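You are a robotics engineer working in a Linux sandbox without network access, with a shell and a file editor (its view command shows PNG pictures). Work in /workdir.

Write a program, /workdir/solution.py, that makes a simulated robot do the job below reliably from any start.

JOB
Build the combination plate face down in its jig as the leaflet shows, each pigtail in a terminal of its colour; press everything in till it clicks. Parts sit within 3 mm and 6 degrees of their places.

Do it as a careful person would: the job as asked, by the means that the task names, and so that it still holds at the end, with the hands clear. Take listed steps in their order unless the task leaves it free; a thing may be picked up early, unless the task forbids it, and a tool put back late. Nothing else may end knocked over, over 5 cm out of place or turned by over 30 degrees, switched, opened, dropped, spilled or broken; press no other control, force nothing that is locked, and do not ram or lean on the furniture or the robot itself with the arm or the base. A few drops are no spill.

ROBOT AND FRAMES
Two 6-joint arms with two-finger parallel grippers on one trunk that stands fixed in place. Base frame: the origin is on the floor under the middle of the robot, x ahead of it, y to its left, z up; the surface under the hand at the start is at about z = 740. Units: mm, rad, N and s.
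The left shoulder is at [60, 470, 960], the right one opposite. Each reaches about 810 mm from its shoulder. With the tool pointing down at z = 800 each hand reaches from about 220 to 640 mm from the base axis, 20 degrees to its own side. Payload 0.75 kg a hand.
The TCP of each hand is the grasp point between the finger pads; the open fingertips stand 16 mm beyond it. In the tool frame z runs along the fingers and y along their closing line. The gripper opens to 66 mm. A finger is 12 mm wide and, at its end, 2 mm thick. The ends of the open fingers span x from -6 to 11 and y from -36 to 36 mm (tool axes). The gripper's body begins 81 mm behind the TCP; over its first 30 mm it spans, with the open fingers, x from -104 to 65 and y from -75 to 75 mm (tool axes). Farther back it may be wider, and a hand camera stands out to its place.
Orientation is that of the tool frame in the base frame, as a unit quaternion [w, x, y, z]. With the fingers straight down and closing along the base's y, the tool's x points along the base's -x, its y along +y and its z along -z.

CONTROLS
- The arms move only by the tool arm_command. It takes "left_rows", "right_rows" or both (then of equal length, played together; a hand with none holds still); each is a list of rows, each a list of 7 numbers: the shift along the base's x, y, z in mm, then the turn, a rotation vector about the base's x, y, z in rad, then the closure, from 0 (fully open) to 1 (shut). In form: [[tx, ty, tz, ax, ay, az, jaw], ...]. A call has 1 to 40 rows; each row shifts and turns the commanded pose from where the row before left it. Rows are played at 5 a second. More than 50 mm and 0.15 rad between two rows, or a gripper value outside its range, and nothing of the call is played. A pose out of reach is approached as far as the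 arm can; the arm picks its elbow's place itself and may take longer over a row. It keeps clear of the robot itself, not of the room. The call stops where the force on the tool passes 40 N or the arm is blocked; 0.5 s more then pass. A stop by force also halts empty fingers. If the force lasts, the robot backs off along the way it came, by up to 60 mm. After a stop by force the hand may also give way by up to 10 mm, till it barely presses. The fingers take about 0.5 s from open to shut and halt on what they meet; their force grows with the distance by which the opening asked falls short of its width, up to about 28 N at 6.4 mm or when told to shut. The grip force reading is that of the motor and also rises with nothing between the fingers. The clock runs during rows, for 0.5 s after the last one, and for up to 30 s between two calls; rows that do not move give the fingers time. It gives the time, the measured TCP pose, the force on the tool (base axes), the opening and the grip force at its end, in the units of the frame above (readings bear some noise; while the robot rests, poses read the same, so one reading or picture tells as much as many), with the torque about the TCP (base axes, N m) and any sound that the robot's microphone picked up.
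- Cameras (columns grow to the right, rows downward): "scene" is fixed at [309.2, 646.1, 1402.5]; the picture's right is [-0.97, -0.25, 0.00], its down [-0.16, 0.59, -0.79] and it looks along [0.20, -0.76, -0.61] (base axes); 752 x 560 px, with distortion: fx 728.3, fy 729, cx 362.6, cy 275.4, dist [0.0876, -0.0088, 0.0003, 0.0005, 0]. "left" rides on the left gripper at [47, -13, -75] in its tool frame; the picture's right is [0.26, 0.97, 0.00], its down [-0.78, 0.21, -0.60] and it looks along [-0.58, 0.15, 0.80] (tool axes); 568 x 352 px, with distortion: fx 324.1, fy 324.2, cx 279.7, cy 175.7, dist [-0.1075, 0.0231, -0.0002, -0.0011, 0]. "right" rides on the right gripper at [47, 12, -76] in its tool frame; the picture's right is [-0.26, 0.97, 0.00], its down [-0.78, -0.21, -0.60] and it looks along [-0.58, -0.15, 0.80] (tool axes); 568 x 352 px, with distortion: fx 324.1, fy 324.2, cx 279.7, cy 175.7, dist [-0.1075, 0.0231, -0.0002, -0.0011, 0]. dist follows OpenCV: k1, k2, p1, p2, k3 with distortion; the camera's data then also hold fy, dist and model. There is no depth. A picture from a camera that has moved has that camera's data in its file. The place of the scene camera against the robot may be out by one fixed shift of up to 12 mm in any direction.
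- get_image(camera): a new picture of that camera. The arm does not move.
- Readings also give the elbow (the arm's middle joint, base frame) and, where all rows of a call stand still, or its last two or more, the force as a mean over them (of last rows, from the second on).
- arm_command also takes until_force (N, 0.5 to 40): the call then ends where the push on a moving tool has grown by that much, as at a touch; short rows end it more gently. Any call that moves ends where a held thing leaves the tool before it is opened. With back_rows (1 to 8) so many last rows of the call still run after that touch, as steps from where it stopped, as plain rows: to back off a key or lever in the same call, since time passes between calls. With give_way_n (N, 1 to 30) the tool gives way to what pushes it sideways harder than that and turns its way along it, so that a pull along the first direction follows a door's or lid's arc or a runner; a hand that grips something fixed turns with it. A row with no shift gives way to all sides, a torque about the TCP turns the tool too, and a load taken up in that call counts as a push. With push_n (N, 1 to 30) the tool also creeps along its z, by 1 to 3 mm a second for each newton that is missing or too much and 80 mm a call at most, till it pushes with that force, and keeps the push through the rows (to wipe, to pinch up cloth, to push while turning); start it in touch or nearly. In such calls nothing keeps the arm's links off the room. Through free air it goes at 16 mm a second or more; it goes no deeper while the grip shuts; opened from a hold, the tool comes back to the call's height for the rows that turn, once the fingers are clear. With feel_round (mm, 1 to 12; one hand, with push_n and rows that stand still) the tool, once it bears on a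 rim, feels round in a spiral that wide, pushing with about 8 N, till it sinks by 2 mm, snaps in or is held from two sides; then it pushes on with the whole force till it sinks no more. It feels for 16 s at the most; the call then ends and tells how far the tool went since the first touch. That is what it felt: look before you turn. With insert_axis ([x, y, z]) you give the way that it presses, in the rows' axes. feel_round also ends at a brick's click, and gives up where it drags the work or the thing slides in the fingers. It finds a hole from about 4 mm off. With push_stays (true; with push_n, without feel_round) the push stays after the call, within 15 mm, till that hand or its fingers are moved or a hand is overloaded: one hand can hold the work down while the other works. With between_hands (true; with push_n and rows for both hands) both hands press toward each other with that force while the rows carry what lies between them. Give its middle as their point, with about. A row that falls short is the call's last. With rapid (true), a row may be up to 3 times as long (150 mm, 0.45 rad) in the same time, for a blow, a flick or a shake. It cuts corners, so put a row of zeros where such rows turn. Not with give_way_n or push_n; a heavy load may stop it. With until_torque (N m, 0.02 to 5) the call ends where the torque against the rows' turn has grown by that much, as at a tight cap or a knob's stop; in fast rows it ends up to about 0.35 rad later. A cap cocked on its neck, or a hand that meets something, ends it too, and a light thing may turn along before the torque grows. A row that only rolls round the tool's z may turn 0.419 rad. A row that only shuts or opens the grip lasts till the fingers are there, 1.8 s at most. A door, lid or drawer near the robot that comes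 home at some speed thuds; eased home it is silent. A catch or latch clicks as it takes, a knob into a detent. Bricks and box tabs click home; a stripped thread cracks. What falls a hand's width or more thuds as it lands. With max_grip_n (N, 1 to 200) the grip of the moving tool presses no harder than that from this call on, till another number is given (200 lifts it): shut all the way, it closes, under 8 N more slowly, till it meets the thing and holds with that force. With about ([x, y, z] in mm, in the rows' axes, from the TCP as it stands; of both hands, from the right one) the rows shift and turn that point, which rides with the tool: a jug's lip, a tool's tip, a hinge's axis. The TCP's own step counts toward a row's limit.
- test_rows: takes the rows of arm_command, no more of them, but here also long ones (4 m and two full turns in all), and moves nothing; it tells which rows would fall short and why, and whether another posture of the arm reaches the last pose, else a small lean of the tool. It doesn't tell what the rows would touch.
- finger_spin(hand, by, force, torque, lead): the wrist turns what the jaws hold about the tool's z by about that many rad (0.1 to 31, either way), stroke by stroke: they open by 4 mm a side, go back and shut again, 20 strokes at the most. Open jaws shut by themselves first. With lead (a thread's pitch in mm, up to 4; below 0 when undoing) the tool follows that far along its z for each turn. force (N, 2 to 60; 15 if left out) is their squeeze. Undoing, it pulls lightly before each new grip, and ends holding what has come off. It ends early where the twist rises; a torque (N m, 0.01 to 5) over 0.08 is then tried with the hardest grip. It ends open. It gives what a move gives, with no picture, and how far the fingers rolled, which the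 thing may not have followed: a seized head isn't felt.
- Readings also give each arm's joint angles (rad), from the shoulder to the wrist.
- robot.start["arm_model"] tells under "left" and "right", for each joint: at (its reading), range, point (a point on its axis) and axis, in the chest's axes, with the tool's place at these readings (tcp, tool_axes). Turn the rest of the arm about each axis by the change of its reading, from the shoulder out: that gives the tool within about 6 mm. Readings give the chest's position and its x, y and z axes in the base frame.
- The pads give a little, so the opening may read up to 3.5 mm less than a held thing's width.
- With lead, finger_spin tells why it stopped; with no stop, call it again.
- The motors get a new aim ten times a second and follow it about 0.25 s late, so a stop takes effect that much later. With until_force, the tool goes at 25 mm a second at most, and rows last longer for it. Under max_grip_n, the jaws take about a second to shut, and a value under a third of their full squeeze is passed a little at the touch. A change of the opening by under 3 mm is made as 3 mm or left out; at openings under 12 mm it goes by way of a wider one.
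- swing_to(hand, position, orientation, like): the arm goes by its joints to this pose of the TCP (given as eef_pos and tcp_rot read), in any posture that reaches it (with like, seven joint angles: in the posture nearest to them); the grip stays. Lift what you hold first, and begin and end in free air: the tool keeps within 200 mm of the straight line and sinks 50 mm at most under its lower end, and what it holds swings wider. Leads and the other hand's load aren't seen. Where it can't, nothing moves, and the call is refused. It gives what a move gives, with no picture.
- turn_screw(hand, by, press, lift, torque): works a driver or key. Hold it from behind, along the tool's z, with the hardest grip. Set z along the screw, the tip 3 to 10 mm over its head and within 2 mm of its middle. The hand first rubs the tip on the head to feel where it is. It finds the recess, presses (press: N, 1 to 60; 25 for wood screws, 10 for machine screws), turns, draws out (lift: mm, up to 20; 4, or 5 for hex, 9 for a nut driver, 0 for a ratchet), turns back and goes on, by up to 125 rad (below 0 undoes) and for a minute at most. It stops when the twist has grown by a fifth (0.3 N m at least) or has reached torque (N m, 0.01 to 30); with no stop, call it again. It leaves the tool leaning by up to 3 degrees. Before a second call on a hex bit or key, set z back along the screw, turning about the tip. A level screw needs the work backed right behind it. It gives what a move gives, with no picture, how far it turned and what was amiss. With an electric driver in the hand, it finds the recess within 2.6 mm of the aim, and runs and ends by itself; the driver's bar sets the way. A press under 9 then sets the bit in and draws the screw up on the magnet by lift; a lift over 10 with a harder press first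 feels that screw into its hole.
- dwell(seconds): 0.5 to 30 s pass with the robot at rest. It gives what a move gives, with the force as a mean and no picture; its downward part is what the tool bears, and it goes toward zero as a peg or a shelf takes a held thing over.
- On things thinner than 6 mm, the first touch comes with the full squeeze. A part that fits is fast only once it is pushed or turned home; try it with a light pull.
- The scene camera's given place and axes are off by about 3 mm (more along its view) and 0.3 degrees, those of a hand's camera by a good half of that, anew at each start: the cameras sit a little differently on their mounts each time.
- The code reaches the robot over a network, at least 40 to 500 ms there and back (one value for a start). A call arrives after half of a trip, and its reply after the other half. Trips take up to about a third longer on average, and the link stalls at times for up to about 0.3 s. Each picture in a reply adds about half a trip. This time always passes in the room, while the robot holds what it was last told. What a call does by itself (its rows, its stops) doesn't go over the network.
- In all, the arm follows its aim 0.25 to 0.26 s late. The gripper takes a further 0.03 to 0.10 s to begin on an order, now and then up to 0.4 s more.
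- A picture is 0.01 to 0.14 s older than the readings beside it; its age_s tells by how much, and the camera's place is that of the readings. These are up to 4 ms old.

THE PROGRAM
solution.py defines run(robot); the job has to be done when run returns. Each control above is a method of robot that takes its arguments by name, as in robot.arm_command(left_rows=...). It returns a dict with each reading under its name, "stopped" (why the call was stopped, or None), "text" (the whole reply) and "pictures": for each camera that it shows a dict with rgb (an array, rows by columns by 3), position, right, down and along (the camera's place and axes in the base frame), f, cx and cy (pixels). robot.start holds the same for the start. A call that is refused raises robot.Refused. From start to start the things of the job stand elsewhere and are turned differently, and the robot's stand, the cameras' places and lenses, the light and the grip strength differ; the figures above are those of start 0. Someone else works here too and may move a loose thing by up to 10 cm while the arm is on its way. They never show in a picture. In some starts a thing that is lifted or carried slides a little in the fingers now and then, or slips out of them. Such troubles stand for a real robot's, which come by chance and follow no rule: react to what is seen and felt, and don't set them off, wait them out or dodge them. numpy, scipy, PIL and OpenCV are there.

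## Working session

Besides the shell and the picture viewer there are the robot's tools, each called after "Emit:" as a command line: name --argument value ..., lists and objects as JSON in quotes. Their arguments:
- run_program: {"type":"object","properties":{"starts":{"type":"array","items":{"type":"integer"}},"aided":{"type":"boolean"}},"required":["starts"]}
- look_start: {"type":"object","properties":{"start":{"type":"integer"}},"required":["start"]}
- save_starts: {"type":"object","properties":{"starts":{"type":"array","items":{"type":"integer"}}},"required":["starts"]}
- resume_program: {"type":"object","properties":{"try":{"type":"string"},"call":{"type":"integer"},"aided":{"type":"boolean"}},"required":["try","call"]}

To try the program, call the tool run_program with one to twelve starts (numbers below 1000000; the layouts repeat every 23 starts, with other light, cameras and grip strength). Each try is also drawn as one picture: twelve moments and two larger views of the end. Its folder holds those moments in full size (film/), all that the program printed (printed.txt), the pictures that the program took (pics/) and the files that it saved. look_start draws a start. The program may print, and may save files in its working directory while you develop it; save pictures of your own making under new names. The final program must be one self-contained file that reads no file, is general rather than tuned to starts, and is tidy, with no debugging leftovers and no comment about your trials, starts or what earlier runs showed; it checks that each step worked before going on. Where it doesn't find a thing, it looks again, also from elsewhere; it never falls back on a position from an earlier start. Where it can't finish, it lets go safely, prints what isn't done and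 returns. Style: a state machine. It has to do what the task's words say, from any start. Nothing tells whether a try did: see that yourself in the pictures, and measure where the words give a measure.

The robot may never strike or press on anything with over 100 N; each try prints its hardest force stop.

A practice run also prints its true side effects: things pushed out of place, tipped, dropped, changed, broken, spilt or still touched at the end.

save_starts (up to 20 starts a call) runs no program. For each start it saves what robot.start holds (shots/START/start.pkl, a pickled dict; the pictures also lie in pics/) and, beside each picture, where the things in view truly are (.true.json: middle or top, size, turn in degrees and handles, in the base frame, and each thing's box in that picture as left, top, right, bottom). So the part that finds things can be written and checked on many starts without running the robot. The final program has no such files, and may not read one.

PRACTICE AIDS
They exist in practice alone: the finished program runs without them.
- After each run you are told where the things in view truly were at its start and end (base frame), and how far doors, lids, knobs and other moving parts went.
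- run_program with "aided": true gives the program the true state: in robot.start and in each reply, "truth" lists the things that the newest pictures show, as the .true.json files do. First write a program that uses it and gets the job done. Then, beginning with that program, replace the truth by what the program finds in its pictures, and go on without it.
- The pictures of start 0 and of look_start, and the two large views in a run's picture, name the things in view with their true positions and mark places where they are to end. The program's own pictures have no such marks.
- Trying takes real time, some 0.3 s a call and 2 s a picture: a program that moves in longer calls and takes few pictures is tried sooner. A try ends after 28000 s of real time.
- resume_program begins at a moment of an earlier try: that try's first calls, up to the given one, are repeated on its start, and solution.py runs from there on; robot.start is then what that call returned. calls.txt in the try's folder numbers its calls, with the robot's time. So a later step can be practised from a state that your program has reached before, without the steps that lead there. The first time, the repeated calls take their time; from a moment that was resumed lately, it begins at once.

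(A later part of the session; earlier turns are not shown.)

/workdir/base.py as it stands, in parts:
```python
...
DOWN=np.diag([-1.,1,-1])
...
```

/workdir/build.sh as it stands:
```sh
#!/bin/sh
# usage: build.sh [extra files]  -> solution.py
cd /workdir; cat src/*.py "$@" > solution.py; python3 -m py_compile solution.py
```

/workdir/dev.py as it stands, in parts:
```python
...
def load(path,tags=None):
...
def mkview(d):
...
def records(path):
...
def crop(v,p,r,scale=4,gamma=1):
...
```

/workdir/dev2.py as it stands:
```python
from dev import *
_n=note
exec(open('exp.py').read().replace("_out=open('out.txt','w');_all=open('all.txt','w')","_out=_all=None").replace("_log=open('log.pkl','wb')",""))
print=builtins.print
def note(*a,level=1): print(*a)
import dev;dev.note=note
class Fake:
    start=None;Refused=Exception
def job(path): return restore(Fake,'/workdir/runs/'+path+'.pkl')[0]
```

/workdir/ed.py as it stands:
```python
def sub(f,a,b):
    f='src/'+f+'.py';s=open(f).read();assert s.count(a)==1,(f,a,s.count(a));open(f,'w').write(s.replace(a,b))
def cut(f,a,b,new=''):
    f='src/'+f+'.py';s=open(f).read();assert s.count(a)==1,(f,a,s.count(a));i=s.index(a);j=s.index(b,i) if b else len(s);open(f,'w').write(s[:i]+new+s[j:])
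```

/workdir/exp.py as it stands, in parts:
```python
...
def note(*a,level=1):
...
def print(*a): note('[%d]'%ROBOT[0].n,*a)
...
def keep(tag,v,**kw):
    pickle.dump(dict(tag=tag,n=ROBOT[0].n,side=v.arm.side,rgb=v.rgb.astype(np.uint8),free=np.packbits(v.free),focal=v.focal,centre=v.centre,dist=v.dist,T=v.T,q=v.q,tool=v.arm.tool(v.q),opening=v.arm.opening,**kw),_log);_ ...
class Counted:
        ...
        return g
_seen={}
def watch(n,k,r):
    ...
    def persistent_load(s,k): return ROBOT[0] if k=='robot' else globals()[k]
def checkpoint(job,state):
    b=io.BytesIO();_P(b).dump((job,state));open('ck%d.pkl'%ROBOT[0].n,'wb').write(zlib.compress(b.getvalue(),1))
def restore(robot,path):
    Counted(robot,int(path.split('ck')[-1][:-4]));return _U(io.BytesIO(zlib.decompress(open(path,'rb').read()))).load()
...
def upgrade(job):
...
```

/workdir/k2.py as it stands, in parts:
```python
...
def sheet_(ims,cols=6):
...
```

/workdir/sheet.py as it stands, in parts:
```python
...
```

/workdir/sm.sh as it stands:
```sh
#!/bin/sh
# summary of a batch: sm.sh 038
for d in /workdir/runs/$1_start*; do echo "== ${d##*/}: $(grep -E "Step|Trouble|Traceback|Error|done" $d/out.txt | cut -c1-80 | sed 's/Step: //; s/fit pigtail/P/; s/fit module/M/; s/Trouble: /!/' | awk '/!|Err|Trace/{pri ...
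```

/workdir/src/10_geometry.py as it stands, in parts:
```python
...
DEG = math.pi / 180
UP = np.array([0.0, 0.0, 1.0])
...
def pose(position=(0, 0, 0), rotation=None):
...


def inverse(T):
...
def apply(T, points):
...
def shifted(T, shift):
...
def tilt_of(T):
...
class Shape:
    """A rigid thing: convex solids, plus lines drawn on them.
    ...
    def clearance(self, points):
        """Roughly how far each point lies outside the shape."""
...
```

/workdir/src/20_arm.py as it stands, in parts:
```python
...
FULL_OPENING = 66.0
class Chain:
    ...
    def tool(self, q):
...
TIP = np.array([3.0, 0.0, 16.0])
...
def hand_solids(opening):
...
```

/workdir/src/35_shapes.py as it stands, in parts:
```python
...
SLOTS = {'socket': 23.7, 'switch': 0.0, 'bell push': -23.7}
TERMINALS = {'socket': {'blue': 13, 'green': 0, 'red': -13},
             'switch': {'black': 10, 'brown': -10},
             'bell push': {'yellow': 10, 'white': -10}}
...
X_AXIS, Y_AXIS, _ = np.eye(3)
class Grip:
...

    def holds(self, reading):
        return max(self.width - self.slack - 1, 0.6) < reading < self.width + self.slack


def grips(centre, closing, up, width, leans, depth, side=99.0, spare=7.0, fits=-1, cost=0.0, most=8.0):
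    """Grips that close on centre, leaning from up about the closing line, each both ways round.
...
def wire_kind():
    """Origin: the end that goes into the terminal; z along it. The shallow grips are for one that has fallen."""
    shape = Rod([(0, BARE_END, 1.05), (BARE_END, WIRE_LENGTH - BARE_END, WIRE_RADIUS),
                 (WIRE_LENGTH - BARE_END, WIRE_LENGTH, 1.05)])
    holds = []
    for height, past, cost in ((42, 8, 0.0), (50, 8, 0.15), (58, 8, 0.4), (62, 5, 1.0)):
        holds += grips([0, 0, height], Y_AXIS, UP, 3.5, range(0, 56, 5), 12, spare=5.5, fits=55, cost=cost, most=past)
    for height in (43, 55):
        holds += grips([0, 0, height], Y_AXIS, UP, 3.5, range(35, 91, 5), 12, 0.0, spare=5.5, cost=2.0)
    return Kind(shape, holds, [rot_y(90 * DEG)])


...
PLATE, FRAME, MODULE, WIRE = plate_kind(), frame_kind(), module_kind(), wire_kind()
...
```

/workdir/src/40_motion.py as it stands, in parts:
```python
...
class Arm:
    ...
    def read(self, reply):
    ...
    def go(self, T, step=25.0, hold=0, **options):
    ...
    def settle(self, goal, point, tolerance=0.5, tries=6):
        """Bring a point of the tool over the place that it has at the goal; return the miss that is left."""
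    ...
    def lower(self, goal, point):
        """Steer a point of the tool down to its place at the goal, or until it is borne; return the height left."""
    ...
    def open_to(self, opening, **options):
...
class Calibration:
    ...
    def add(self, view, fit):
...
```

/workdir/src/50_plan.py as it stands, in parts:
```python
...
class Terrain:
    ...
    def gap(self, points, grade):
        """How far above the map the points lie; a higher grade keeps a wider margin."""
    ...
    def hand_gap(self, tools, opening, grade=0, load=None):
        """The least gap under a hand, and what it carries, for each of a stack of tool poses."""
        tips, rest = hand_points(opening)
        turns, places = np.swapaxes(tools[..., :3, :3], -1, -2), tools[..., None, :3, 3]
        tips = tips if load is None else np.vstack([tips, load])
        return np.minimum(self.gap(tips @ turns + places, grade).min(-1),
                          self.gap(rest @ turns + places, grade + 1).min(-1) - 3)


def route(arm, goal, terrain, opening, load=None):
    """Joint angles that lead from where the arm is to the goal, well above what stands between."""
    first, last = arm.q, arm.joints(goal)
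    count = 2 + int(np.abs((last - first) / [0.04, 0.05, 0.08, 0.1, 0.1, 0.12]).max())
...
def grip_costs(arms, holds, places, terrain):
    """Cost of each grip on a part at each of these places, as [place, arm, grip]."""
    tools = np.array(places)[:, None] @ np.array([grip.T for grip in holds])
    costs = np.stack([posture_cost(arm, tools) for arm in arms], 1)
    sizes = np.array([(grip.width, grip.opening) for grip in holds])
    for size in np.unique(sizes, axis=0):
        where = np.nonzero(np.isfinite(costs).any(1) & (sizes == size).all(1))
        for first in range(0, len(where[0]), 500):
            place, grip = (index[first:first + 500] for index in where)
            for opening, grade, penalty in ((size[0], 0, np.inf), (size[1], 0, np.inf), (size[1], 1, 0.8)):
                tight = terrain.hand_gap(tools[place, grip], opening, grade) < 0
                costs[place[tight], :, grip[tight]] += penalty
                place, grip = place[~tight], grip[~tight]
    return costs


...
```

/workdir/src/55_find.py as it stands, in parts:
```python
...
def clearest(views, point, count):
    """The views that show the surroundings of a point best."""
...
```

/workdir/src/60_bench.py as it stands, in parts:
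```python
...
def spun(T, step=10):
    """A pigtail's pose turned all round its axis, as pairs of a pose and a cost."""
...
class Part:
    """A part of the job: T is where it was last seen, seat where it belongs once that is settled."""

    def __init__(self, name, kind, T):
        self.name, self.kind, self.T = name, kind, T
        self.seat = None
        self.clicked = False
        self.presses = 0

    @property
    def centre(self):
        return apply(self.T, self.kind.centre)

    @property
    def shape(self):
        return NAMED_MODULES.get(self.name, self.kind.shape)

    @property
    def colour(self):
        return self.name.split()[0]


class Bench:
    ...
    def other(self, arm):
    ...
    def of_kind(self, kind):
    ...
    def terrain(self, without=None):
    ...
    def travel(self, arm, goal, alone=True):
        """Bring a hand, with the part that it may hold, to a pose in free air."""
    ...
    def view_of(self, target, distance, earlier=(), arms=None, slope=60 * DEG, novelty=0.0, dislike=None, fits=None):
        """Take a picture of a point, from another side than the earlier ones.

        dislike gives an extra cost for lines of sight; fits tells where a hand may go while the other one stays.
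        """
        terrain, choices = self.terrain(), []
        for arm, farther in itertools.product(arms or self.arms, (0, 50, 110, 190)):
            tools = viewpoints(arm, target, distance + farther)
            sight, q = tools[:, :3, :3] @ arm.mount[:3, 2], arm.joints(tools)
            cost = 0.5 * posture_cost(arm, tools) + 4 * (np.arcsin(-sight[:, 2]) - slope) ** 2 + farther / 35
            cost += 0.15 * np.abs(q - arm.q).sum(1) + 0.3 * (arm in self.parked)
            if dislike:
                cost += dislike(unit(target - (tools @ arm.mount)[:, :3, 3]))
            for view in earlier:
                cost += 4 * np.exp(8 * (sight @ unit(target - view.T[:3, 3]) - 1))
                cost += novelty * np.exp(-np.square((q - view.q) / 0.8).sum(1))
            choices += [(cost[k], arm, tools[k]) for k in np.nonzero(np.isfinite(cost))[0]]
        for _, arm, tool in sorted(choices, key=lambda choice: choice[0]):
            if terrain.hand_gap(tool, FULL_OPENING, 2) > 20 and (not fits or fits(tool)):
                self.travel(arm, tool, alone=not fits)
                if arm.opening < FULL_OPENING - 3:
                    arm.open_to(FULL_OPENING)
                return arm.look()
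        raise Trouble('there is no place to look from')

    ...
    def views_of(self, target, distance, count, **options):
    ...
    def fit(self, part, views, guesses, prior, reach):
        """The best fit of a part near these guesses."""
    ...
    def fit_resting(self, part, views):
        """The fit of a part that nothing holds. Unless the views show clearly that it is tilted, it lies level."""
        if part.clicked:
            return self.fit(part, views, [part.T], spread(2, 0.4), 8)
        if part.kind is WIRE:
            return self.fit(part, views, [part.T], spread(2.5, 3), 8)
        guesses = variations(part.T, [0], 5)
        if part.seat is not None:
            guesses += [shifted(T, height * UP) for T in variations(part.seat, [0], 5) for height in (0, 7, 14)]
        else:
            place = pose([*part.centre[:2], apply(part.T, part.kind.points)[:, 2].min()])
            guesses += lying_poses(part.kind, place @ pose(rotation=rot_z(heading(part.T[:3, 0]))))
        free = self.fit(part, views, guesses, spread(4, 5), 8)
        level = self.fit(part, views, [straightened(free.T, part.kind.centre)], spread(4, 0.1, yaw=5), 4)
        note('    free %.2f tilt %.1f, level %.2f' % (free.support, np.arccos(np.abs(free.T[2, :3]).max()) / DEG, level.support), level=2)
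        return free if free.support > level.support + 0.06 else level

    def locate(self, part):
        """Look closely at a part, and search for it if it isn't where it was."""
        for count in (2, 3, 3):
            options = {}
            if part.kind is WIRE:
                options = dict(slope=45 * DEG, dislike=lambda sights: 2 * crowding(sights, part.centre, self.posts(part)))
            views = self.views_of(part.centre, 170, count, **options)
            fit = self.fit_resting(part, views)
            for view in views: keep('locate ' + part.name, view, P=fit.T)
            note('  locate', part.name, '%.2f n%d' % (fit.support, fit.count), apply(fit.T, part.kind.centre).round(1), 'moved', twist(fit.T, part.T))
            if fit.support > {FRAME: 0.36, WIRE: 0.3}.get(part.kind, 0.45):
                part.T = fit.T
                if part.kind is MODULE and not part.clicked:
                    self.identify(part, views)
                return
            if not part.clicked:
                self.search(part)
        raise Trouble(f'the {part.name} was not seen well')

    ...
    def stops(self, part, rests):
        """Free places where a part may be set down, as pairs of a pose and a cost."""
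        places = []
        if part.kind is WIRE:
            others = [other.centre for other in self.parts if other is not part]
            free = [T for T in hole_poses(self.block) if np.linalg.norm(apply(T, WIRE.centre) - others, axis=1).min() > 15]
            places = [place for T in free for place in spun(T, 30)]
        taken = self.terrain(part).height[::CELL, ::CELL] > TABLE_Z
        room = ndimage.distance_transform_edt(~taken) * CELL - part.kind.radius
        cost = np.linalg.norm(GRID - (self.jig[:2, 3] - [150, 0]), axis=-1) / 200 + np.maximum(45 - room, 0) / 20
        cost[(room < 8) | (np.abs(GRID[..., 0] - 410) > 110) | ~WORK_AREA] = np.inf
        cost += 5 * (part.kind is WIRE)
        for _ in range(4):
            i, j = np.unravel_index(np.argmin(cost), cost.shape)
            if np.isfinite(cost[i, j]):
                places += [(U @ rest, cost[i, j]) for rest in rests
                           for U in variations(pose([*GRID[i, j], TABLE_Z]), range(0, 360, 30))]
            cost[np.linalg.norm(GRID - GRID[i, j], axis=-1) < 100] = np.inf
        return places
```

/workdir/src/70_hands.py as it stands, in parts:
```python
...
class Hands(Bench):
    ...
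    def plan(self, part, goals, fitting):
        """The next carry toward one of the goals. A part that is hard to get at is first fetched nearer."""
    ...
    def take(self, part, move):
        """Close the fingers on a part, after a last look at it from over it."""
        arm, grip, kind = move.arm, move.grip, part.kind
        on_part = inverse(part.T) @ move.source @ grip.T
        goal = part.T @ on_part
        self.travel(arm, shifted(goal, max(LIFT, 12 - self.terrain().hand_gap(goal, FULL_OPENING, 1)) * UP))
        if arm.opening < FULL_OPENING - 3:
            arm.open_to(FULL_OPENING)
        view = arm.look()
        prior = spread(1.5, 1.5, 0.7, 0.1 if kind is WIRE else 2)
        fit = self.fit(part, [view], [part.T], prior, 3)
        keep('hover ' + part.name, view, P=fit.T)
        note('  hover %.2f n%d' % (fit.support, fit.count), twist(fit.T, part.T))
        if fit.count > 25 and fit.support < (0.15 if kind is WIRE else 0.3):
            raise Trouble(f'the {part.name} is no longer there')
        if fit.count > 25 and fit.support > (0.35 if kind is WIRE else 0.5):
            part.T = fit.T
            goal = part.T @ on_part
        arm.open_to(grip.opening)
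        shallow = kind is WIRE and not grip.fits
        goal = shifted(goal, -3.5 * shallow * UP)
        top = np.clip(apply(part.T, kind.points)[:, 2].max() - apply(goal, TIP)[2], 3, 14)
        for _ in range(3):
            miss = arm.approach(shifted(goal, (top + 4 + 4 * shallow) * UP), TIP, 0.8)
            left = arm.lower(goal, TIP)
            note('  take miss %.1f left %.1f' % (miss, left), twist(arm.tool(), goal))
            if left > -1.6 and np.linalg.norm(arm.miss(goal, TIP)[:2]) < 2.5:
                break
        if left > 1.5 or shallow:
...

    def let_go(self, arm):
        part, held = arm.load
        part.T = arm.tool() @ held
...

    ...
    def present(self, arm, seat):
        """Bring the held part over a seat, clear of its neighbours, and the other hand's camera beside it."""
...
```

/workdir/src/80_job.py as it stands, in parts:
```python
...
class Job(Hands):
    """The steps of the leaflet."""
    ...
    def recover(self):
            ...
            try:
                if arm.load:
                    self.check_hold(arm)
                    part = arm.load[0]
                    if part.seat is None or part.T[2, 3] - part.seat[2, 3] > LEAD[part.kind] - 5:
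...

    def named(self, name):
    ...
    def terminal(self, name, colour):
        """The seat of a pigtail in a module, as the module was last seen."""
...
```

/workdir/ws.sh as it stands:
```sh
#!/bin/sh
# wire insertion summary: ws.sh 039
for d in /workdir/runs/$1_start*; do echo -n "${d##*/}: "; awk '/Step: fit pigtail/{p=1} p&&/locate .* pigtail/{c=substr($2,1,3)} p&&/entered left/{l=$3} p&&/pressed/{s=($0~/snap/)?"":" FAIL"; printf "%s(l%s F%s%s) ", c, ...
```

```bash
cd /workdir && for d in runs/038_start* runs/039_start9; do awk '/Step: fit module/{p=1} p&&/locate plate/{printf "%s ",substr($3,3)}' $d/out.txt; echo; done; python - <<'E'
from ed import *
sub('35_shapes',"""    for height, past, cost in ((42, 8, 0.0), (50, 8, 0.15), (58, 8, 0.4), (62, 5, 1.0)):
        holds += grips([0, 0, height], Y_AXIS, UP, 3.5, range(0, 56, 5), 12, spare=5.5, fits=55, cost=cost, most=past)
""","""    for aside, height, past, cost in ((0, 42, 8, 0.0), (0, 50, 8, 0.15), (0, 58, 8, 0.4),
                                      (2.5, 50, 6, 0.5), (2.5, 58, 6, 0.7), (2.5, 62, 5, 1.2)):
        holds += grips([aside, 0, height], Y_AXIS, UP, 3.5, range(0, 56, 5), 12, spare=5.5, fits=55, cost=cost,
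                       most=past)
""")
sub('50_plan',"""            for opening, grade, penalty in ((size[0], 0, np.inf), (size[1], 0, np.inf), (size[1], 1, 0.8)):
""","""            for (grade, opening), penalty in zip(itertools.product((0, 1), size), (np.inf, np.inf, 1.6, 0.8)):
""")
sub('50_plan',"""                          self.gap(rest @ turns + places, grade + 1).min(-1) - 3)
""","""                          self.gap(rest @ turns + places, grade + 1).min(-1) - 3)

    def opening_gap(self, tool, opening, grade):
        \"\"\"The least gap under a hand while it opens all the way.\"\"\"
        return min(self.hand_gap(tool, width, grade) for width in np.linspace(opening, FULL_OPENING, 4))
""")
sub('60_bench',"terrain.hand_gap(tool, FULL_OPENING, 2) > 20","terrain.opening_gap(tool, 0, 2) > 20")
sub('70_hands',"12 - self.terrain().hand_gap(goal, FULL_OPENING, 1))","12 - self.terrain().opening_gap(goal, grip.width, 1))")
E
./build.sh exp.py; cat > k9.py <<'E'
from dev2 import *
import dev;dev.note=lambda *a,**k:None
for run in ('038_start3','038_start9','038_start11','038_start12'):
  import os
  cks=sorted(int(f[2:-4]) for f in os.listdir('runs/'+run) if f.startswith('ck'))
  for c in cks:
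    J,st=restore(Fake,'/workdir/runs/%s/ck%d.pkl'%(run,c))
    if st=='fit_pigtail': break
  upgrade(J);out=[]
  for name in SLOTS:
    for col in TERMINALS[name]:
        part=J.named(col+' pigtail');seat=J.terminal(name,col);m=J.plan(part,spun(seat),True);tool=m.target@m.grip.T
        P=[apply(inverse(tool)@p.T,np.outer(range(20,77,4),UP)) for p in J.of_kind(WIRE) if p.clicked]
        cl=[Shape(hand_solids(o),spacing=50).clearance(np.vstack(P)).min()-1.4 for o in (3.5,14.5)] if P else [99,99]
        out.append('%s%s%d/%d l%d c%.1f %.1f/%.1f'%(col[:3],'*' if m.grip.centre[0] else '',m.grip.centre[2],m.final,round(tilt_of(tool@pose(rotation=DOWN))/DEG),m.cost,*cl))
        part.clicked,part.T,part.seat=True,seat,seat
  print(run,c,'; '.join(out))
E
python k9.py
```

```text
90 27 28 21 29 21 20 29 23 20 
92 90 92 95 93 93 83 74 87 91 88 80 85 
89 84 87 95 86 90 
93 63 81 92 94 90 94 78 93 89 84 
80 87 87 94 82 90 93 81 94 93 91 90 87 
92 90 91 87 80 84 80 79 82 90 84 
88 72 95 79 87 94 94 89 94 94 89 75 80 
82 87 87 94 93 83 89 96 95 80 81 85 79 75 

038_start3 684 blu42/1 l10 c0.3 99.0/99.0; gre*58/1 l10 c0.8 2.8/2.8; red58/1 l5 c0.8 3.0/5.8; bla42/1 l10 c0.3 11.1/11.1; bro*58/1 l5 c0.7 6.1/2.1; yel42/1 l5 c0.1 10.0/10.0; whi58/1 l15 c0.7 4.4/4.4
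038_start9 574 blu*62/1 l45 c4.2 99.0/99.0; gre*62/1 l35 c4.0 3.0/2.4; red*50/1 l35 c2.2 3.5/5.8; bla*62/1 l30 c2.8 11.4/8.4; bro42/1 l35 c1.7 5.6/3.2; yel42/1 l30 c1.5 8.3/8.3; whi42/1 l30 c1.2 6.0/3.6
038_start11 809 blu42/1 l10 c0.3 99.0/99.0; gre*58/1 l10 c0.8 3.4/3.6; red*58/1 l10 c0.9 3.4/3.6; bla42/1 l10 c0.3 11.1/11.1; bro*58/1 l15 c1.0 5.9/3.6; yel42/1 l5 c0.2 11.2/11.2; whi58/1 l15 c0.7 4.4/4.4
038_start12 940 blu58/1 l30 c1.7 99.0/99.0; gre*58/1 l30 c1.9 3.4/3.4; red*50/1 l25 c1.9 4.5/4.5; bla58/1 l25 c1.3 8.4/4.5; bro58/1 l20 c1.1 5.1/3.9; yel58/1 l20 c1.1 5.9/4.9; whi58/1 l15 c0.9 4.3/4.3
```

```bash
cd /workdir && python - <<'E'
from ed import *
sub('35_shapes',"""((0, 42, 8, 0.0), (0, 50, 8, 0.15), (0, 58, 8, 0.4),
                                      (2.5, 50, 6, 0.5), (2.5, 58, 6, 0.7), (2.5, 62, 5, 1.2)):""","""((0, 42, 8, 0.0), (0, 50, 8, 0.15),
                                      (2.5, 50, 6, 0.3), (2.5, 58, 6, 0.45), (2.5, 62, 5, 1.0)):""")
sub('70_hands',"""            left = arm.lower(goal, TIP)
            note('  take miss""","""            left = arm.lower(goal, TIP)
            if kind is WIRE and not shallow:
                arm.settle(goal, TIP, 1.2, 3)
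            note('  take miss""")
sub('70_hands',"""    def let_go(self, arm):
""","""    def put_down_here(self, arm):
        \"\"\"Lower the held part onto whatever is under it, and let go.\"\"\"
        part, held = arm.load
        gap = self.terrain(part).hand_gap(arm.tool(), arm.grip.opening, 0, apply(held, part.kind.points))
        if gap > 3:
            arm.go(shifted(arm.tool(), -gap * UP), 4)
        self.let_go(arm)

    def let_go(self, arm):
""")
sub('80_job',"""            if arm.load:
                self.let_go(arm)
            elif""","""            if arm.load:
                self.put_down_here(arm)
            elif""")
sub('60_bench',"""            if fit.support > {FRAME: 0.36, WIRE: 0.3}.get(part.kind, 0.45):""","""            if fit.support > {FRAME: 0.36, WIRE: 0.3, MODULE: 0.45, PLATE: 0.62 if part.clicked else 0.45}[part.kind]:""")
s=open('exp.py').read()
a=s.index('_seen={}');b=s.index('_G=dict')
s=s[:a]+'''_seen={};JOB=[None]
def watch(n,k,r):
    J=JOB[0];held=[a.load[0] for a in J.arms if a.load] if J else []
    words=[{PLATE:'face plate',FRAME:'frame',MODULE:' module$',WIRE:p.name}[p.kind] for p in held];moved=[]
    for x in r['truth']:
        if 'centre' not in x: continue
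        v=np.array([*x['centre'],x.get('tilt',0)/1.5],float);o=_seen.get(x['name'])
        if o is None or np.abs(v-o).max()>2.5:
            _seen[x['name']]=v
            if o is not None:
                mine=any(w in x['name']+'$' for w in words)
                note('      truth',n,k,x['name'],x['centre'],x.get('tilt'),level=2)
                if not mine and not any(w in m for m in moved for w in ('plate',)): moved.append('%s %s t%d'%(x['name'],(v-o)[:3].astype(int).tolist(),x.get('tilt',0)))
    if moved: note('      TRUTH',n,'; '.join(moved))
'''+s[b:]
s=s.replace("def checkpoint(job,state):\n","def checkpoint(job,state):\n    JOB[0]=job\n")
s=s.replace("""rgb=v.rgb.astype(np.uint8),""","""png=cv2.imencode('.jpg',v.rgb.astype(np.uint8),[1,97,cv2.IMWRITE_JPEG_SAMPLING_FACTOR,cv2.IMWRITE_JPEG_SAMPLING_FACTOR_444])[1],""") if 0 else s
open('exp.py','w').write(s)
E
cat > t1.py <<'E'
RESUME=['038_start11/ck809','038_start3/ck684','038_start9/ck574','038_start12/ck940']
def patch(job,state):
    rnd=np.random.default_rng(int(job.jig[0,3]));done=set();present=Job.present
    def dropping(self,arm,seat):
        part,held=arm.load
        if part.name not in done:
            done.add(part.name);f=rnd.uniform(0.1,1);here=arm.tool();goal=shifted(seat@inverse(held),75*UP)
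            self.travel(arm,shifted(goal,(1-f)*(here-goal)[:3,3]*[1,1,0]+np.r_[rnd.uniform(-40,0),0,0]));arm.open_to(14);arm.open_to(0);note('DROP',part.name)
        present(self,arm,seat)
    Job.present=dropping
    return state
E
./build.sh exp.py t1.py
```

```text
(no output)
```

Emit:
resume_program --try "038_start3" --call 684 --aided true

```text
start 3: the program ran to its end; ended at 2264 s after 629 calls; force stops 0; side effects: none; picture: runs/042_start3/film.png
truly, at the start (base frame, mm): white face plate middle [357.0, 42.0, 753.0], turned 12.0 degrees; black module frame middle [530.0, 46.0, 759.0], turned -7.0 degrees; white socket module middle [426.0, -310.0, 751.0], turned 9.0 degrees; cream switch module middle [407.0, -222.0, 751.0], turned 76.0 degrees; grey bell push module middle [620.0, -69.0, 751.0], turned 71.0 degrees; blue pigtail middle [548.0, -218.0, 788.0], turned -90.0 degrees; green pigtail middle [549.0, -250.0, 788.0], turned -90.0 degrees; red pigtail middle [511.0, -217.0, 788.0], turned -90.0 degrees; black pigtail middle [548.0, -282.0, 788.0], turned -90.0 degrees; brown pigtail middle [511.0, -248.0, 788.0], turned -90.0 degrees; yellow pigtail middle [547.0, -314.0, 788.0], turned -90.0 degrees; white pigtail middle [512.0, -282.0, 788.0], turned -90.0 degrees; third orange terminal lever middle [460.0, -406.0, 776.0], turned to 60.0 degrees (shut 0.0, open 60.0); third blue terminal lever middle [443.0, -414.0, 776.0], turned to 60.0 degrees (shut 0.0, open 60.0); second orange terminal lever middle [469.0, -424.0, 776.0], turned to 60.0 degrees (shut 0.0, open 60.0); second blue terminal lever middle [452.0, -432.0, 776.0], turned to 60.0 degrees (shut 0.0, open 60.0)
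truly, at the end (base frame, mm): white face plate middle [491.0, -80.0, 762.0], turned -90.0 degrees; black module frame middle [491.0, -80.0, 768.0], turned -90.0 degrees; white socket module middle [491.0, -56.0, 775.0], turned -90.0 degrees; cream switch module middle [491.0, -80.0, 775.0], turned -90.0 degrees; grey bell push module middle [491.0, -104.0, 775.0], turned -90.0 degrees; blue pigtail middle [504.0, -56.0, 819.0], turned -123.0 degrees; green pigtail middle [519.0, -319.0, 764.0], turned -141.0 degrees; red pigtail middle [511.0, -217.0, 788.0], turned -90.0 degrees; black pigtail middle [548.0, -282.0, 788.0], turned -90.0 degrees; brown pigtail middle [511.0, -248.0, 788.0], turned -90.0 degrees; yellow pigtail middle [547.0, -314.0, 788.0], turned -90.0 degrees; white pigtail middle [512.0, -282.0, 788.0], turned -90.0 degrees; third blue terminal lever middle [443.0, -414.0, 776.0], turned to 60.0 degrees (shut 0.0, open 60.0); second blue terminal lever middle [452.0, -432.0, 776.0], turned to 60.0 degrees (shut 0.0, open 60.0); first blue terminal lever middle [460.0, -449.0, 776.0], turned to 60.0 degrees (shut 0.0, open 60.0); third orange terminal lever middle [460.0, -406.0, 776.0], turned to 60.0 degrees (shut 0.0, open 60.0)
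truly, parts that move: third orange terminal lever turns from 0 (shut) to 60 (open) degrees: 60 at the start, 60 to 60 on the way, 60 at the end; third blue terminal lever turns from 0 (shut) to 60 (open) degrees: 60 at the start, 60 to 60 on the way, 60 at the end; second orange terminal lever turns from 0 (shut) to 60 (open) degrees: 60 at the start, 60 to 60 on the way, 60 at the end; second blue terminal lever turns from 0 (shut) to 60 (open) degrees: 60 at the start, 60 to 60 on the way, 60 at the end; first blue terminal lever turns from 0 (shut) to 60 (open) degrees: 60 at the start, 60 to 60 on the way, 60 at the end; first orange terminal lever turns from 0 (shut) to 60 (open) degrees: 60 at the start, 60 to 60 on the way, 60 at the end
```

```bash
cd /workdir; grep -v "sits plate\|locate plate\|Step" runs/042_start3/out.txt | cut -c1-150 | head -70
```

```text
  locate blue pigtail 0.70 n51 [ 550.2 -214.   788.5] moved [-0.4 -0.2 1.2 | 0.1 0.4 -0.1]
  move right cost 0.3 width 3.5 own 0.0 lean [12, 10] True [504. -53. 780.]
  hover 0.68 n25 [-0.5 0.1 -0.0 | -0.4 -0.1 0.0]
  take miss 0.5 left -0.4 [-0.5 -0.6 -0.4 | -0.1 -0.3 0.2]
    width 2.2 of 3.5
      (713 arm_command:  / thud)
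DROP blue pigtail
[716] Trouble: the blue pigtail slipped out of the fingers
  locate blue pigtail 0.01 n62 [504.9 -52.3 892.7] moved [-0.1 0.4 -0.2 | 0.5 0.1 0.0]
  block 0.86 [0.6 -0.2 0.4 | 0.0 0.1 -0.3]
  locate blue pigtail 0.68 n137 [ 466.7 -192.2  743.2] moved [-0.1 0.1 1.3 | 0.2 0.0 -0.4]
  move right cost 9.7 width 3.5 own 2.0 lean [41, 50] False [ 550. -213.  751.]
  hover 0.80 n34 [0.9 1.0 0.1 | -0.2 1.4 0.2]
  take miss 0.8 left 0.7 [1.4 2.0 0.6 | 0.5 -0.9 0.3]
  take miss 0.7 left 0.6 [-0.4 0.2 0.6 | 0.2 -0.0 0.1]
    width 0.0 of 3.5
[790] Trouble: the fingers missed the blue pigtail
  locate blue pigtail 0.71 n93 [ 468.2 -190.2  742.7] moved [0.7 0.1 -0.8 | 0.8 -1.1 -1.5]
  move right cost 9.6 width 3.5 own 2.0 lean [41, 50] False [ 550. -213.  751.]
  hover 0.83 n30 [0.2 0.2 -0.2 | -0.0 0.3 -0.1]
  take miss 0.7 left 2.4 [1.1 0.5 2.4 | 0.6 -0.6 -0.4]
    width 2.2 of 3.5
[821] Trouble: there is no place to look from
  held 0.73 n25 [2.4 -5.8 0.4 | -4.8 -2.0 -0.7] dist 267 face 0.12
  held 0.73 n27 [1.2 -1.5 -1.2 | -1.8 -1.7 -0.5] dist 276 face 0.13
  held 0.73 n27 [1.0 -1.3 -0.7 | -1.7 -1.4 -0.4] dist 277 face 0.14
  held 0.69 n27 [0.5 0.3 -0.7 | -0.3 -0.4 -0.5] dist 276 face 0.14
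  enter miss 0.5 [0.3 0.3 16.6 | -0.1 -0.1 -0.0]
  entered left 7.0 [2.8 1.8 7.0 | 1.0 -0.9 -0.4] 11.7
  held 0.61 n27 [1.2 -8.3 -1.5 | -7.1 -1.2 -0.2] dist 276 face 0.14
  held 0.60 n21 [3.5 -4.4 -0.2 | -3.7 -2.8 -0.1] dist 276 face 0.14
  held 0.62 n18 [3.5 -4.5 -0.1 | -3.0 -2.5 -0.0] dist 276 face 0.14
  enter miss 0.2 [-0.1 -0.2 17.9 | -1.6 -0.8 -0.1]
  entered left 2.7 [0.9 0.3 2.7 | -1.7 -0.9 -0.1] 11.9
  locate blue pigtail 0.27 n50 [ 513.1 -309.8  787.6] moved [0.0 -0.2 -3.6 | 2.9 -3.0 0.2]
  block 0.87 [-0.0 0.1 0.0 | -0.0 0.0 0.1]
  locate blue pigtail 0.53 n127 [ 519.8 -316.6  765. ] moved [0.2 0.0 1.6 | 1.0 0.8 -0.1]
  move right cost 3.7 width 3.5 own 0.45 lean [40, 55] True [505. -52. 780.]
  hover 0.33 n49 [0.2 0.1 -0.3 | 0.1 0.1 0.1]
  take miss 0.4 left 0.7 [0.6 0.2 -0.1 | 0.3 0.1 0.0]
    width 2.2 of 3.5
  held 0.81 n67 [1.4 1.5 0.7 | -0.4 -0.3 -0.6] dist 143 face 0.68
  held 0.85 n58 [-1.7 -1.1 -0.1 | 0.6 -0.1 -0.3] dist 167 face 0.69
  enter miss 0.5 [0.5 -0.0 15.6 | 0.7 -0.4 -0.3]
  entered left 3.2 [-0.4 -0.1 3.2 | 0.7 0.0 -0.3] 1.8
      (1023 arm_command:  / snap)
  pressed 13 Fz 13 [3.2 2.5 2.6 1.3] ['snap']
  locate green pigtail 0.72 n40 [ 551.2 -245.6  787.7] moved [-0.0 0.3 -0.2 | -0.2 0.3 0.1]
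  move right cost 0.6 width 3.5 own 0.45 lean [9, 10] True [491. -52. 780.]
  hover 0.76 n26 [0.1 0.2 0.0 | 0.4 -0.2 -0.0]
  take miss 0.2 left -0.6 [-0.2 -0.9 -0.6 | 0.2 0.1 -0.2]
    width 2.2 of 3.5
DROP green pigtail
[1062] Trouble: the green pigtail slipped out of the fingers
  locate green pigtail 0.04 n53 [491.1 -51.4 894.8] moved [-0.3 -0.2 0.0 | 0.0 0.2 -0.0]
  block 0.88 [-0.0 -0.1 -0.2 | 0.0 0.0 0.0]
  locate green pigtail 0.64 n134 [390.8 -88.4 743.3] moved [-6.3 6.7 -9.7 | -2.5 0.7 0.9]
  move right cost 9.9 width 3.5 own 2.0 lean [38, 55] False [ 515. -309.  750.]
  hover 0.71 n40 [0.5 1.2 0.3 | -0.5 1.5 0.4]
  take miss 0.2 left 1.4 [0.3 0.8 1.3 | 0.5 -0.7 0.3]
    width 2.2 of 3.5
  held 0.63 n25 [1.7 -3.0 -0.6 | -2.5 -1.3 -0.6] dist 268 face 0.14
  held 0.65 n29 [0.5 -0.6 -0.4 | -0.8 -1.0 -0.4] dist 277 face 0.13
  enter miss 0.5 [-0.1 -0.4 16.6 | -0.4 -0.8 0.0]
  entered left 9.3 [3.3 1.5 9.3 | -0.1 -1.6 -0.3] 8.6
  held 0.67 n29 [2.0 -7.5 -1.6 | -8.2 -2.9 -0.4] dist 276 face 0.13
  held 0.62 n24 [3.3 -4.4 -1.4 | -4.3 -3.2 -0.0] dist 276 face 0.12
  held 0.57 n20 [1.7 -1.9 0.8 | -1.0 -1.1 -0.1] dist 276 face 0.12
  enter miss 0.6 [-0.4 -0.4 16.7 | -0.2 0.2 0.1]
  entered left 2.8 [1.5 -0.3 2.8 | -0.6 0.2 -0.1] 10.4
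```

```bash
cd /workdir && grep -v "sits plate\|locate plate\|Step" runs/042_start3/out.txt | cut -c1-150 | tail -n +71 | head -24; grep "truth.*green" runs/042_start3/all.txt | awk '{$1="";$3="";$4="";$5="";printf "%s;",$0}' | tr -d ' ' | sed 's/\.0//g' | cut -c1-1500
```

```text
  locate green pigtail 0.45 n34 [ 509.  -303.1  791.9] moved [-4.2 3.4 0.9 | -2.9 -4.2 -0.7]
  move right cost 0.6 width 3.5 own 0.45 lean [8, 10] True [492. -52. 780.]
  hover 0.20 n15 [-0.7 0.2 -0.0 | -0.2 -0.3 -0.0]
  take miss 0.2 left -0.2 [0.4 -0.7 -0.2 | 0.4 -0.3 0.1]
    width 0.0 of 3.5
[1205] Trouble: the fingers missed the green pigtail
  locate green pigtail 0.33 n49 [ 510.6 -306.1  793.1] moved [-0.3 -0.1 1.0 | 4.4 3.0 0.8]
  move right cost 0.6 width 3.5 own 0.45 lean [12, 10] True [490. -52. 780.]
  hover 0.08 n26 [-0.7 -0.2 -0.0 | 0.0 -0.5 0.0]
[1222] Trouble: the green pigtail is no longer there
  locate green pigtail 0.30 n47 [ 511.6 -306.6  793. ] moved [0.6 0.1 -0.1 | 0.9 0.5 -0.1]
  move right cost 0.6 width 3.5 own 0.45 lean [11, 10] True [492. -51. 780.]
  hover 0.37 n26 [0.1 0.2 0.2 | 4.9 -3.6 -0.0]
  take miss 0.6 left -0.4 [-0.4 -0.7 -0.4 | -0.1 -0.1 0.1]
    width 0.0 of 3.5
[1249] Trouble: the fingers missed the green pigtail
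  locate green pigtail 0.41 n50 [ 512.2 -306.4  789.8] moved [1.4 1.5 -3.3 | -2.6 2.5 -0.1]
  move right cost 0.6 width 3.5 own 0.45 lean [11, 10] True [491. -53. 780.]
  hover 0.50 n27 [-0.5 -0.7 0.1 | 0.4 0.3 0.0]
  take miss 0.7 left -1.6 [0.2 -0.1 -1.2 | 0.3 -0.4 0.4]
    width 0.0 of 3.5
[1279] Trouble: the fingers missed the green pigtail
  locate green pigtail 0.41 n51 [ 512.8 -306.5  788.4] moved [0.2 0.6 -1.4 | -0.3 1.0 -0.0]
  move right cost 0.6 width 3.5 own 0.45 lean [10, 10] True [492. -51. 780.]
1056[547,-252,813]2;1057[466,-93,890]1;1058[467,-91,894]2;1059[390,-91,742]90;1122[389,-88,769]90;1123[509,-313,867]3;1124[512,-313,865]3;1129[510,-311,813]5;1130[510,-311,808]6;1131[510,-312,805]6;1138[511,-312,800]6;1142[511,-311,809]6;1143[509,-312,814]8;1144[511,-312,809]7;1153[510,-311,816]15;1154[510,-311,810]15;1157[508,-311,818]21;1158[511,-310,812]20;1159[508,-310,812]21;1171[509,-308,804]21;1172[508,-309,800]21;1174[508,-308,797]21;1178[519,-319,764]90;
```

```bash
cd /workdir && cat runs/039*/out.txt runs/040*/out.txt runs/042*/out.txt | awk '/locate .* pigtail/{a[$2]=a[$2]" "$4} END{for(k in a)print k,a[k]}'; grep -n "def read_pigtails" -A32 src/55_find.py | cut -d- -f2- | cut -c1-160; grep -n "def clearest" -A8 src/*.py | cut -c1-180
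```

```text
brown  0.74 0.32 0.76
red  0.62 0.79 0.78 0.74
white  0.76 0.55
yellow  0.77 0.70 0.79 0.00 0.01 0.01
black  0.66 0.62 0.76
green  0.67 0.07 0.69 0.72 0.04 0.64 0.45 0.33 0.30 0.41 0.41
blue  0.69 0.70 0.01 0.68 0.71 0.27 0.53
138:def read_pigtails(views, block):
    """The pose of the pigtail of each colour that stands in the block."""
    standing = [(WIRE.shape, T) for T in hole_poses(block)]
    table, poses, misses = [table_tone(view) for view in views], [], []
    for k, (_, T) in enumerate(standing):
        others = [(BLOCK, block)] + standing[:k] + standing[k + 1:]
        fit = search_shape(views, WIRE.shape, variations(T, [0], 3), spread(1, 3), 3, others, kept=2)[0]
        tone = tone_at(views, apply(fit.T, np.outer(range(16, 62, 2), UP)), table, others)
        poses.append(fit.T)
        misses.append(np.linalg.norm((tone - list(WIRE_TONES.values())) * [0.5, 1, 1], axis=1) + (fit.support < 0.4))
        note('    hole %d %.2f' % (k, fit.support), tone, misses[-1].min().round(2), level=2)
    return {list(WIRE_TONES)[colour]: poses[hole]
            for hole, colour in zip(*linear_sum_assignment(misses)) if misses[hole][colour] < 0.9}


def hole_poses(block):
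    return [block @ pose(hole - HOLE_DEPTH * UP) for hole in BLOCK_HOLES]


def nearby(things, point):
    return [(shape, T) for shape, T in things if np.linalg.norm(T[:2, 3] - point[:2]) < 170]


def fine_map(height):
    return np.kron(height, np.ones((CELL, CELL))).astype(np.float32)


def unseen_ground():
    """A cautious map for the time before the table has been seen: high everywhere, and rising at the far side."""
    return fine_map(np.clip(TABLE_Z + STAND_SLOPE * (GRID[..., 0] - 650), UNKNOWN_TOP, STAND_TOP))


def ground_map(views):
src/55_find.py:59:def clearest(views, point, count):
src/55_find.py-60-    """The views that show the surroundings of a point best."""
src/55_find.py-61-    def merit(view):
src/55_find.py-62-        local = apply(inverse(view.T), circle(point, 30, 12))
src/55_find.py-63-        return (view.is_free(view.pixels(local)) & (local[:, 2] > 20)).mean() ** 2 / np.linalg.norm(local[0])
src/55_find.py-64-
src/55_find.py-65-    return [view for view in sorted(views, key=merit, reverse=True)[:count] if merit(view) > 0]
src/55_find.py-66-
src/55_find.py-67-
```

```bash
cd /workdir && python - <<'E'
from ed import *
sub('35_shapes',"""    def holds(self, reading):""","""    @property
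    def shallow(self):
        \"\"\"Whether only a corner of the fingertips gets as far as the centre.\"\"\"
        return (apply(self.T, TIP) - self.centre) @ self.T[:3, 2] < 0.1

    def holds(self, reading):""")
sub('35_shapes',"range(35, 91, 5), 12, 0.0, spare=5.5, cost=2.0)","range(35, 91, 5), 12, 0.0, spare=5.5, fits=55, cost=2.0)")
sub('70_hands',"shallow = kind is WIRE and not grip.fits","shallow = kind is WIRE and grip.shallow")
sub('60_bench',"""        if part.kind is WIRE:
            others = [other.centre""","""        if part.kind is WIRE and tilt_of(part.T) < 25 * DEG:
            others = [other.centre""")
sub('60_bench',"        cost += 5 * (part.kind is WIRE)\n","        cost += 5 * bool(places)\n")
sub('60_bench',"""            if fit.support > {FRAME: 0.36, WIRE: 0.3, MODULE: 0.45, PLATE: 0.62 if part.clicked else 0.45}[part.kind]:""","""            enough = {FRAME: 0.36, MODULE: 0.45, PLATE: 0.62 if part.clicked else 0.45, WIRE: 0.3 if searched else 0.5}
            if fit.support > enough[part.kind]:""")
sub('60_bench',"        for count in (2, 3, 3):\n","        for searched in (False, True, True):\n")
sub('60_bench',"self.views_of(part.centre, 170, count, **options)","self.views_of(part.centre, 170, 2 + searched, **options)")
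E
sed -i "s#^RESUME=.*#RESUME=['042_start3/ck1027']#" t1.py; ls runs/042_start3 | grep ck10; ./build.sh exp.py t1.py
```

```text
ck1027.pkl
ck1063.pkl
```

Emit:
resume_program --try "042_start3" --call 1027 --aided true

```text
start 3: the program ran to its end; ended at 2606 s after 422 calls; force stops 0; side effects: none; picture: runs/043_start3/film.png
truly, at the start (base frame, mm): white face plate middle [357.0, 42.0, 753.0], turned 12.0 degrees; black module frame middle [530.0, 46.0, 759.0], turned -7.0 degrees; white socket module middle [426.0, -310.0, 751.0], turned 9.0 degrees; cream switch module middle [407.0, -222.0, 751.0], turned 76.0 degrees; grey bell push module middle [620.0, -69.0, 751.0], turned 71.0 degrees; blue pigtail middle [548.0, -218.0, 788.0], turned -90.0 degrees; green pigtail middle [549.0, -250.0, 788.0], turned -90.0 degrees; red pigtail middle [511.0, -217.0, 788.0], turned -90.0 degrees; black pigtail middle [548.0, -282.0, 788.0], turned -90.0 degrees; brown pigtail middle [511.0, -248.0, 788.0], turned -90.0 degrees; yellow pigtail middle [547.0, -314.0, 788.0], turned -90.0 degrees; white pigtail middle [512.0, -282.0, 788.0], turned -90.0 degrees; third orange terminal lever middle [460.0, -406.0, 776.0], turned to 60.0 degrees (shut 0.0, open 60.0); third blue terminal lever middle [443.0, -414.0, 776.0], turned to 60.0 degrees (shut 0.0, open 60.0); second orange terminal lever middle [469.0, -424.0, 776.0], turned to 60.0 degrees (shut 0.0, open 60.0); second blue terminal lever middle [452.0, -432.0, 776.0], turned to 60.0 degrees (shut 0.0, open 60.0)
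truly, at the end (base frame, mm): white face plate middle [490.0, -80.0, 762.0], turned -90.0 degrees; black module frame middle [490.0, -80.0, 768.0], turned -90.0 degrees; white socket module middle [490.0, -56.0, 775.0], turned -90.0 degrees; cream switch module middle [490.0, -80.0, 775.0], turned -90.0 degrees; grey bell push module middle [490.0, -104.0, 775.0], turned -90.0 degrees; blue pigtail middle [503.0, -56.0, 819.0], turned -123.0 degrees; green pigtail middle [490.0, -56.0, 819.0], turned 87.0 degrees; red pigtail middle [477.0, -56.0, 819.0], turned -64.0 degrees; black pigtail middle [489.0, -194.0, 751.0], turned 171.0 degrees; brown pigtail middle [511.0, -248.0, 788.0], turned -90.0 degrees; yellow pigtail middle [547.0, -314.0, 788.0], turned -90.0 degrees; white pigtail middle [512.0, -282.0, 788.0], turned -90.0 degrees; third blue terminal lever middle [443.0, -414.0, 776.0], turned to 60.0 degrees (shut 0.0, open 60.0); second blue terminal lever middle [452.0, -432.0, 776.0], turned to 60.0 degrees (shut 0.0, open 60.0); first blue terminal lever middle [460.0, -449.0, 776.0], turned to 60.0 degrees (shut 0.0, open 60.0); third orange terminal lever middle [460.0, -406.0, 776.0], turned to 60.0 degrees (shut 0.0, open 60.0)
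truly, parts that move: third orange terminal lever turns from 0 (shut) to 60 (open) degrees: 60 at the start, 60 to 60 on the way, 60 at the end; third blue terminal lever turns from 0 (shut) to 60 (open) degrees: 60 at the start, 60 to 60 on the way, 60 at the end; second orange terminal lever turns from 0 (shut) to 60 (open) degrees: 60 at the start, 60 to 60 on the way, 60 at the end; second blue terminal lever turns from 0 (shut) to 60 (open) degrees: 60 at the start, 60 to 60 on the way, 60 at the end; first orange terminal lever turns from 0 (shut) to 60 (open) degrees: 60 at the start, 60 to 60 on the way, 60 at the end; first blue terminal lever turns from 0 (shut) to 60 (open) degrees: 60 at the start, 60 to 60 on the way, 60 at the end
```

```bash
cd /workdir; ./sm.sh 043 1500; ./ws.sh 043; grep "TRUTH\|move \|locate .* pigtail" runs/043_start3/out.txt | cut -c1-100 | sed 's/moved.*//; s/width 3.5//' | head -60
```

```text
== 043_start3:  P;[1063] !the green pigtail slipped out of the fingers;  P; P;[1207] !the red pigtail slipped out of the fingers;  P; P;[1332] !the black pigtail slipped out of the fingers;  P;[1378] !no hand can take the black pigtail where it has to go;  P;[1395] !no hand can take the black pigtail where it has to go;  P;[1412] !no hand can take the black pigtail where it has to go;  P;[1429] !no hand can take the black pigtail where it has to go;  P;[1446] !no hand can take the black pigtail where it has to go;  Not done: black pigtail, brown pigtail, yellow pigtail, white pigtail;[1449]
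043_start3: gre(l4.0 F13) red(l12.4 F13) 
  locate green pigtail 0.73 n40 [ 551.1 -246.   788. ] 
  move right cost 0.6  own 0.45 lean [9, 10] True [491. -52. 780.]
  locate green pigtail 0.09 n54 [488.5 -57.4 890.6] 
  locate green pigtail 0.68 n139 [ 456.1 -189.3  742.3] 
  move right cost 5.7  own 2.0 lean [46, 45] True [492. -52. 780.]
  locate red pigtail 0.73 n48 [ 512.8 -213.4  788.5] 
  move right cost 0.6  own 0.45 lean [12, 10] True [476. -53. 780.]
  locate red pigtail 0.09 n61 [475.2 -61.7 896.6] 
  locate red pigtail 0.78 n138 [411.4 -82.7 754.3] 
  move right cost 4.3  own 2.0 lean [15, 55] True [479. -52. 780.]
  locate black pigtail 0.70 n63 [ 550.4 -277.7  787.6] 
  move right cost 0.2  own 0.0 lean [8, 10] True [499. -77. 780.]
  locate black pigtail 0.05 n67 [498.7 -72.9 895.2] 
  locate black pigtail 0.41 n127 [463.3  57.2 731.1] 
  locate black pigtail 0.50 n98 [462.3  67.2 744.1] 
  locate black pigtail 0.53 n86 [462.2  64.6 740.5] 
  locate black pigtail 0.52 n88 [462.1  63.5 740.7] 
  locate black pigtail 0.51 n87 [461.4  63.9 740.1] 
```

```bash
cd /workdir && cat runs/042_start3/all.txt runs/043_start3/all.txt | awk '/DROP/{print} /    wire/{if($NF>6)print}' | cut -c1-100 | awk '!s[$3$4$5$2]++' | head -40; cat > k9.py <<'E'
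from k2 import *
import dev
J=job('043_start3/ck1333');part=J.named('black pigtail')
vs=[mkview(d) for d in records('runs/043_start3/log.pkl') if d['tag'] in('search','block') and 1333<d['n']<1378]
print(len(vs))
sheet_([crop(v,np.array(c),60,2.2,1.0) for c in ([491,-190,751.],[462,64,740.]) for v in clearest(vs,np.array(c),3)],6)
E
python k9.py
```

```text
DROP blue pigtail
    wire [ 467. -193.  742.] [2. 2.] 0.70 n57 bare 8.3 merit 26.2
    wire [ 520. -316.  758.] [ 5. 30.] 0.34 n88 bare 8.3 merit 15.0
    wire [ 520. -317.  760.] [12. 27.] 0.35 n86 bare 8.8 merit 17.3
    wire [ 520. -318.  766.] [24. 28.] 0.39 n82 bare 11.4 merit 25.9
    wire [ 520. -317.  763.] [18. 28.] 0.49 n96 bare 10.2 merit 34.0
    wire [ 520. -317.  764.] [23. 25.] 0.50 n100 bare 14.3 merit 42.8
    wire [ 520. -317.  767.] [39. 14.] 0.46 n104 bare 6.4 merit 23.5
    wire [ 518. -315.  766.] [ 3. 48.] 0.48 n61 bare 5.5 merit 19.0
    wire [ 520. -317.  765.] [25. 26.] 0.43 n100 bare 13.8 merit 35.5
    wire [ 521. -317.  756.] [ 2. 31.] 0.34 n84 bare 8.2 merit 15.3
    wire [ 520. -316.  763.] [21. 25.] 0.49 n100 bare 12.0 merit 37.9
DROP green pigtail
    wire [397. -94. 752.] [14. 10.] 0.57 n52 bare 5.1 merit 21.3
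    wire [401. -99. 761.] [17. 25.] 0.53 n56 bare 5.5 merit 20.8
    wire [ 457. -189.  742.] [2. 2.] 0.70 n52 bare 11.2 merit 39.2
    wire [ 457. -189.  743.] [4. 1.] 0.70 n51 bare 11.0 merit 38.8
    wire [ 457. -189.  740.] [-2.  2.] 0.68 n52 bare 10.9 merit 37.9
DROP red pigtail
    wire [412. -83. 753.] [25.  2.] 0.65 n80 bare 13.6 merit 49.0
    wire [412. -83. 754.] [ 1. 26.] 0.65 n80 bare 14.0 merit 49.0
    wire [411. -84. 760.] [20. 20.] 0.51 n83 bare 9.6 merit 31.8
    wire [412. -83. 753.] [24.  2.] 0.65 n80 bare 13.4 merit 48.7
DROP black pigtail
    wire [ 500. -175.  787.] [47. 46.] 0.50 n118 bare 4.2 merit 18.2
    wire [471.  56. 741.] [-1.  2.] 0.72 n71 bare 5.1 merit 32.9
    wire [490.  55. 741.] [1. 1.] 0.69 n70 bare 5.0 merit 32.9
    wire [ 478. -163.  752.] [12. 12.] 0.49 n113 bare 8.2 merit 25.7
    wire [468.  55. 741.] [1. 1.] 0.73 n68 bare 4.9 merit 35.6
    wire [469.  55. 741.] [1. 1.] 0.73 n70 bare 4.8 merit 35.1
    wire [515.  55. 741.] [ 3. -1.] 0.67 n68 bare 5.5 merit 32.9
    wire [429. -71. 747.] [7. 6.] 0.51 n58 bare 7.1 merit 17.9
    wire [ 500. -163.  753.] [12. 13.] 0.50 n114 bare 6.0 merit 19.0
    wire [ 504. -163.  752.] [13. 12.] 0.51 n114 bare 6.8 merit 21.9
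    wire [556.  55. 742.] [1. 2.] 0.66 n65 bare 5.0 merit 26.0
    wire [467.  46. 759.] [19. 18.] 0.56 n73 bare 6.5 merit 20.8
    wire [511.  55. 741.] [ 4. -1.] 0.69 n68 bare 5.5 merit 33.7
    wire [493. -88. 791.] [52. 50.] 0.48 n84 bare 1.0 merit 7.1
    wire [ 450. -101.  761.] [13. 29.] 0.48 n45 bare 6.3 merit 18.2
7
```

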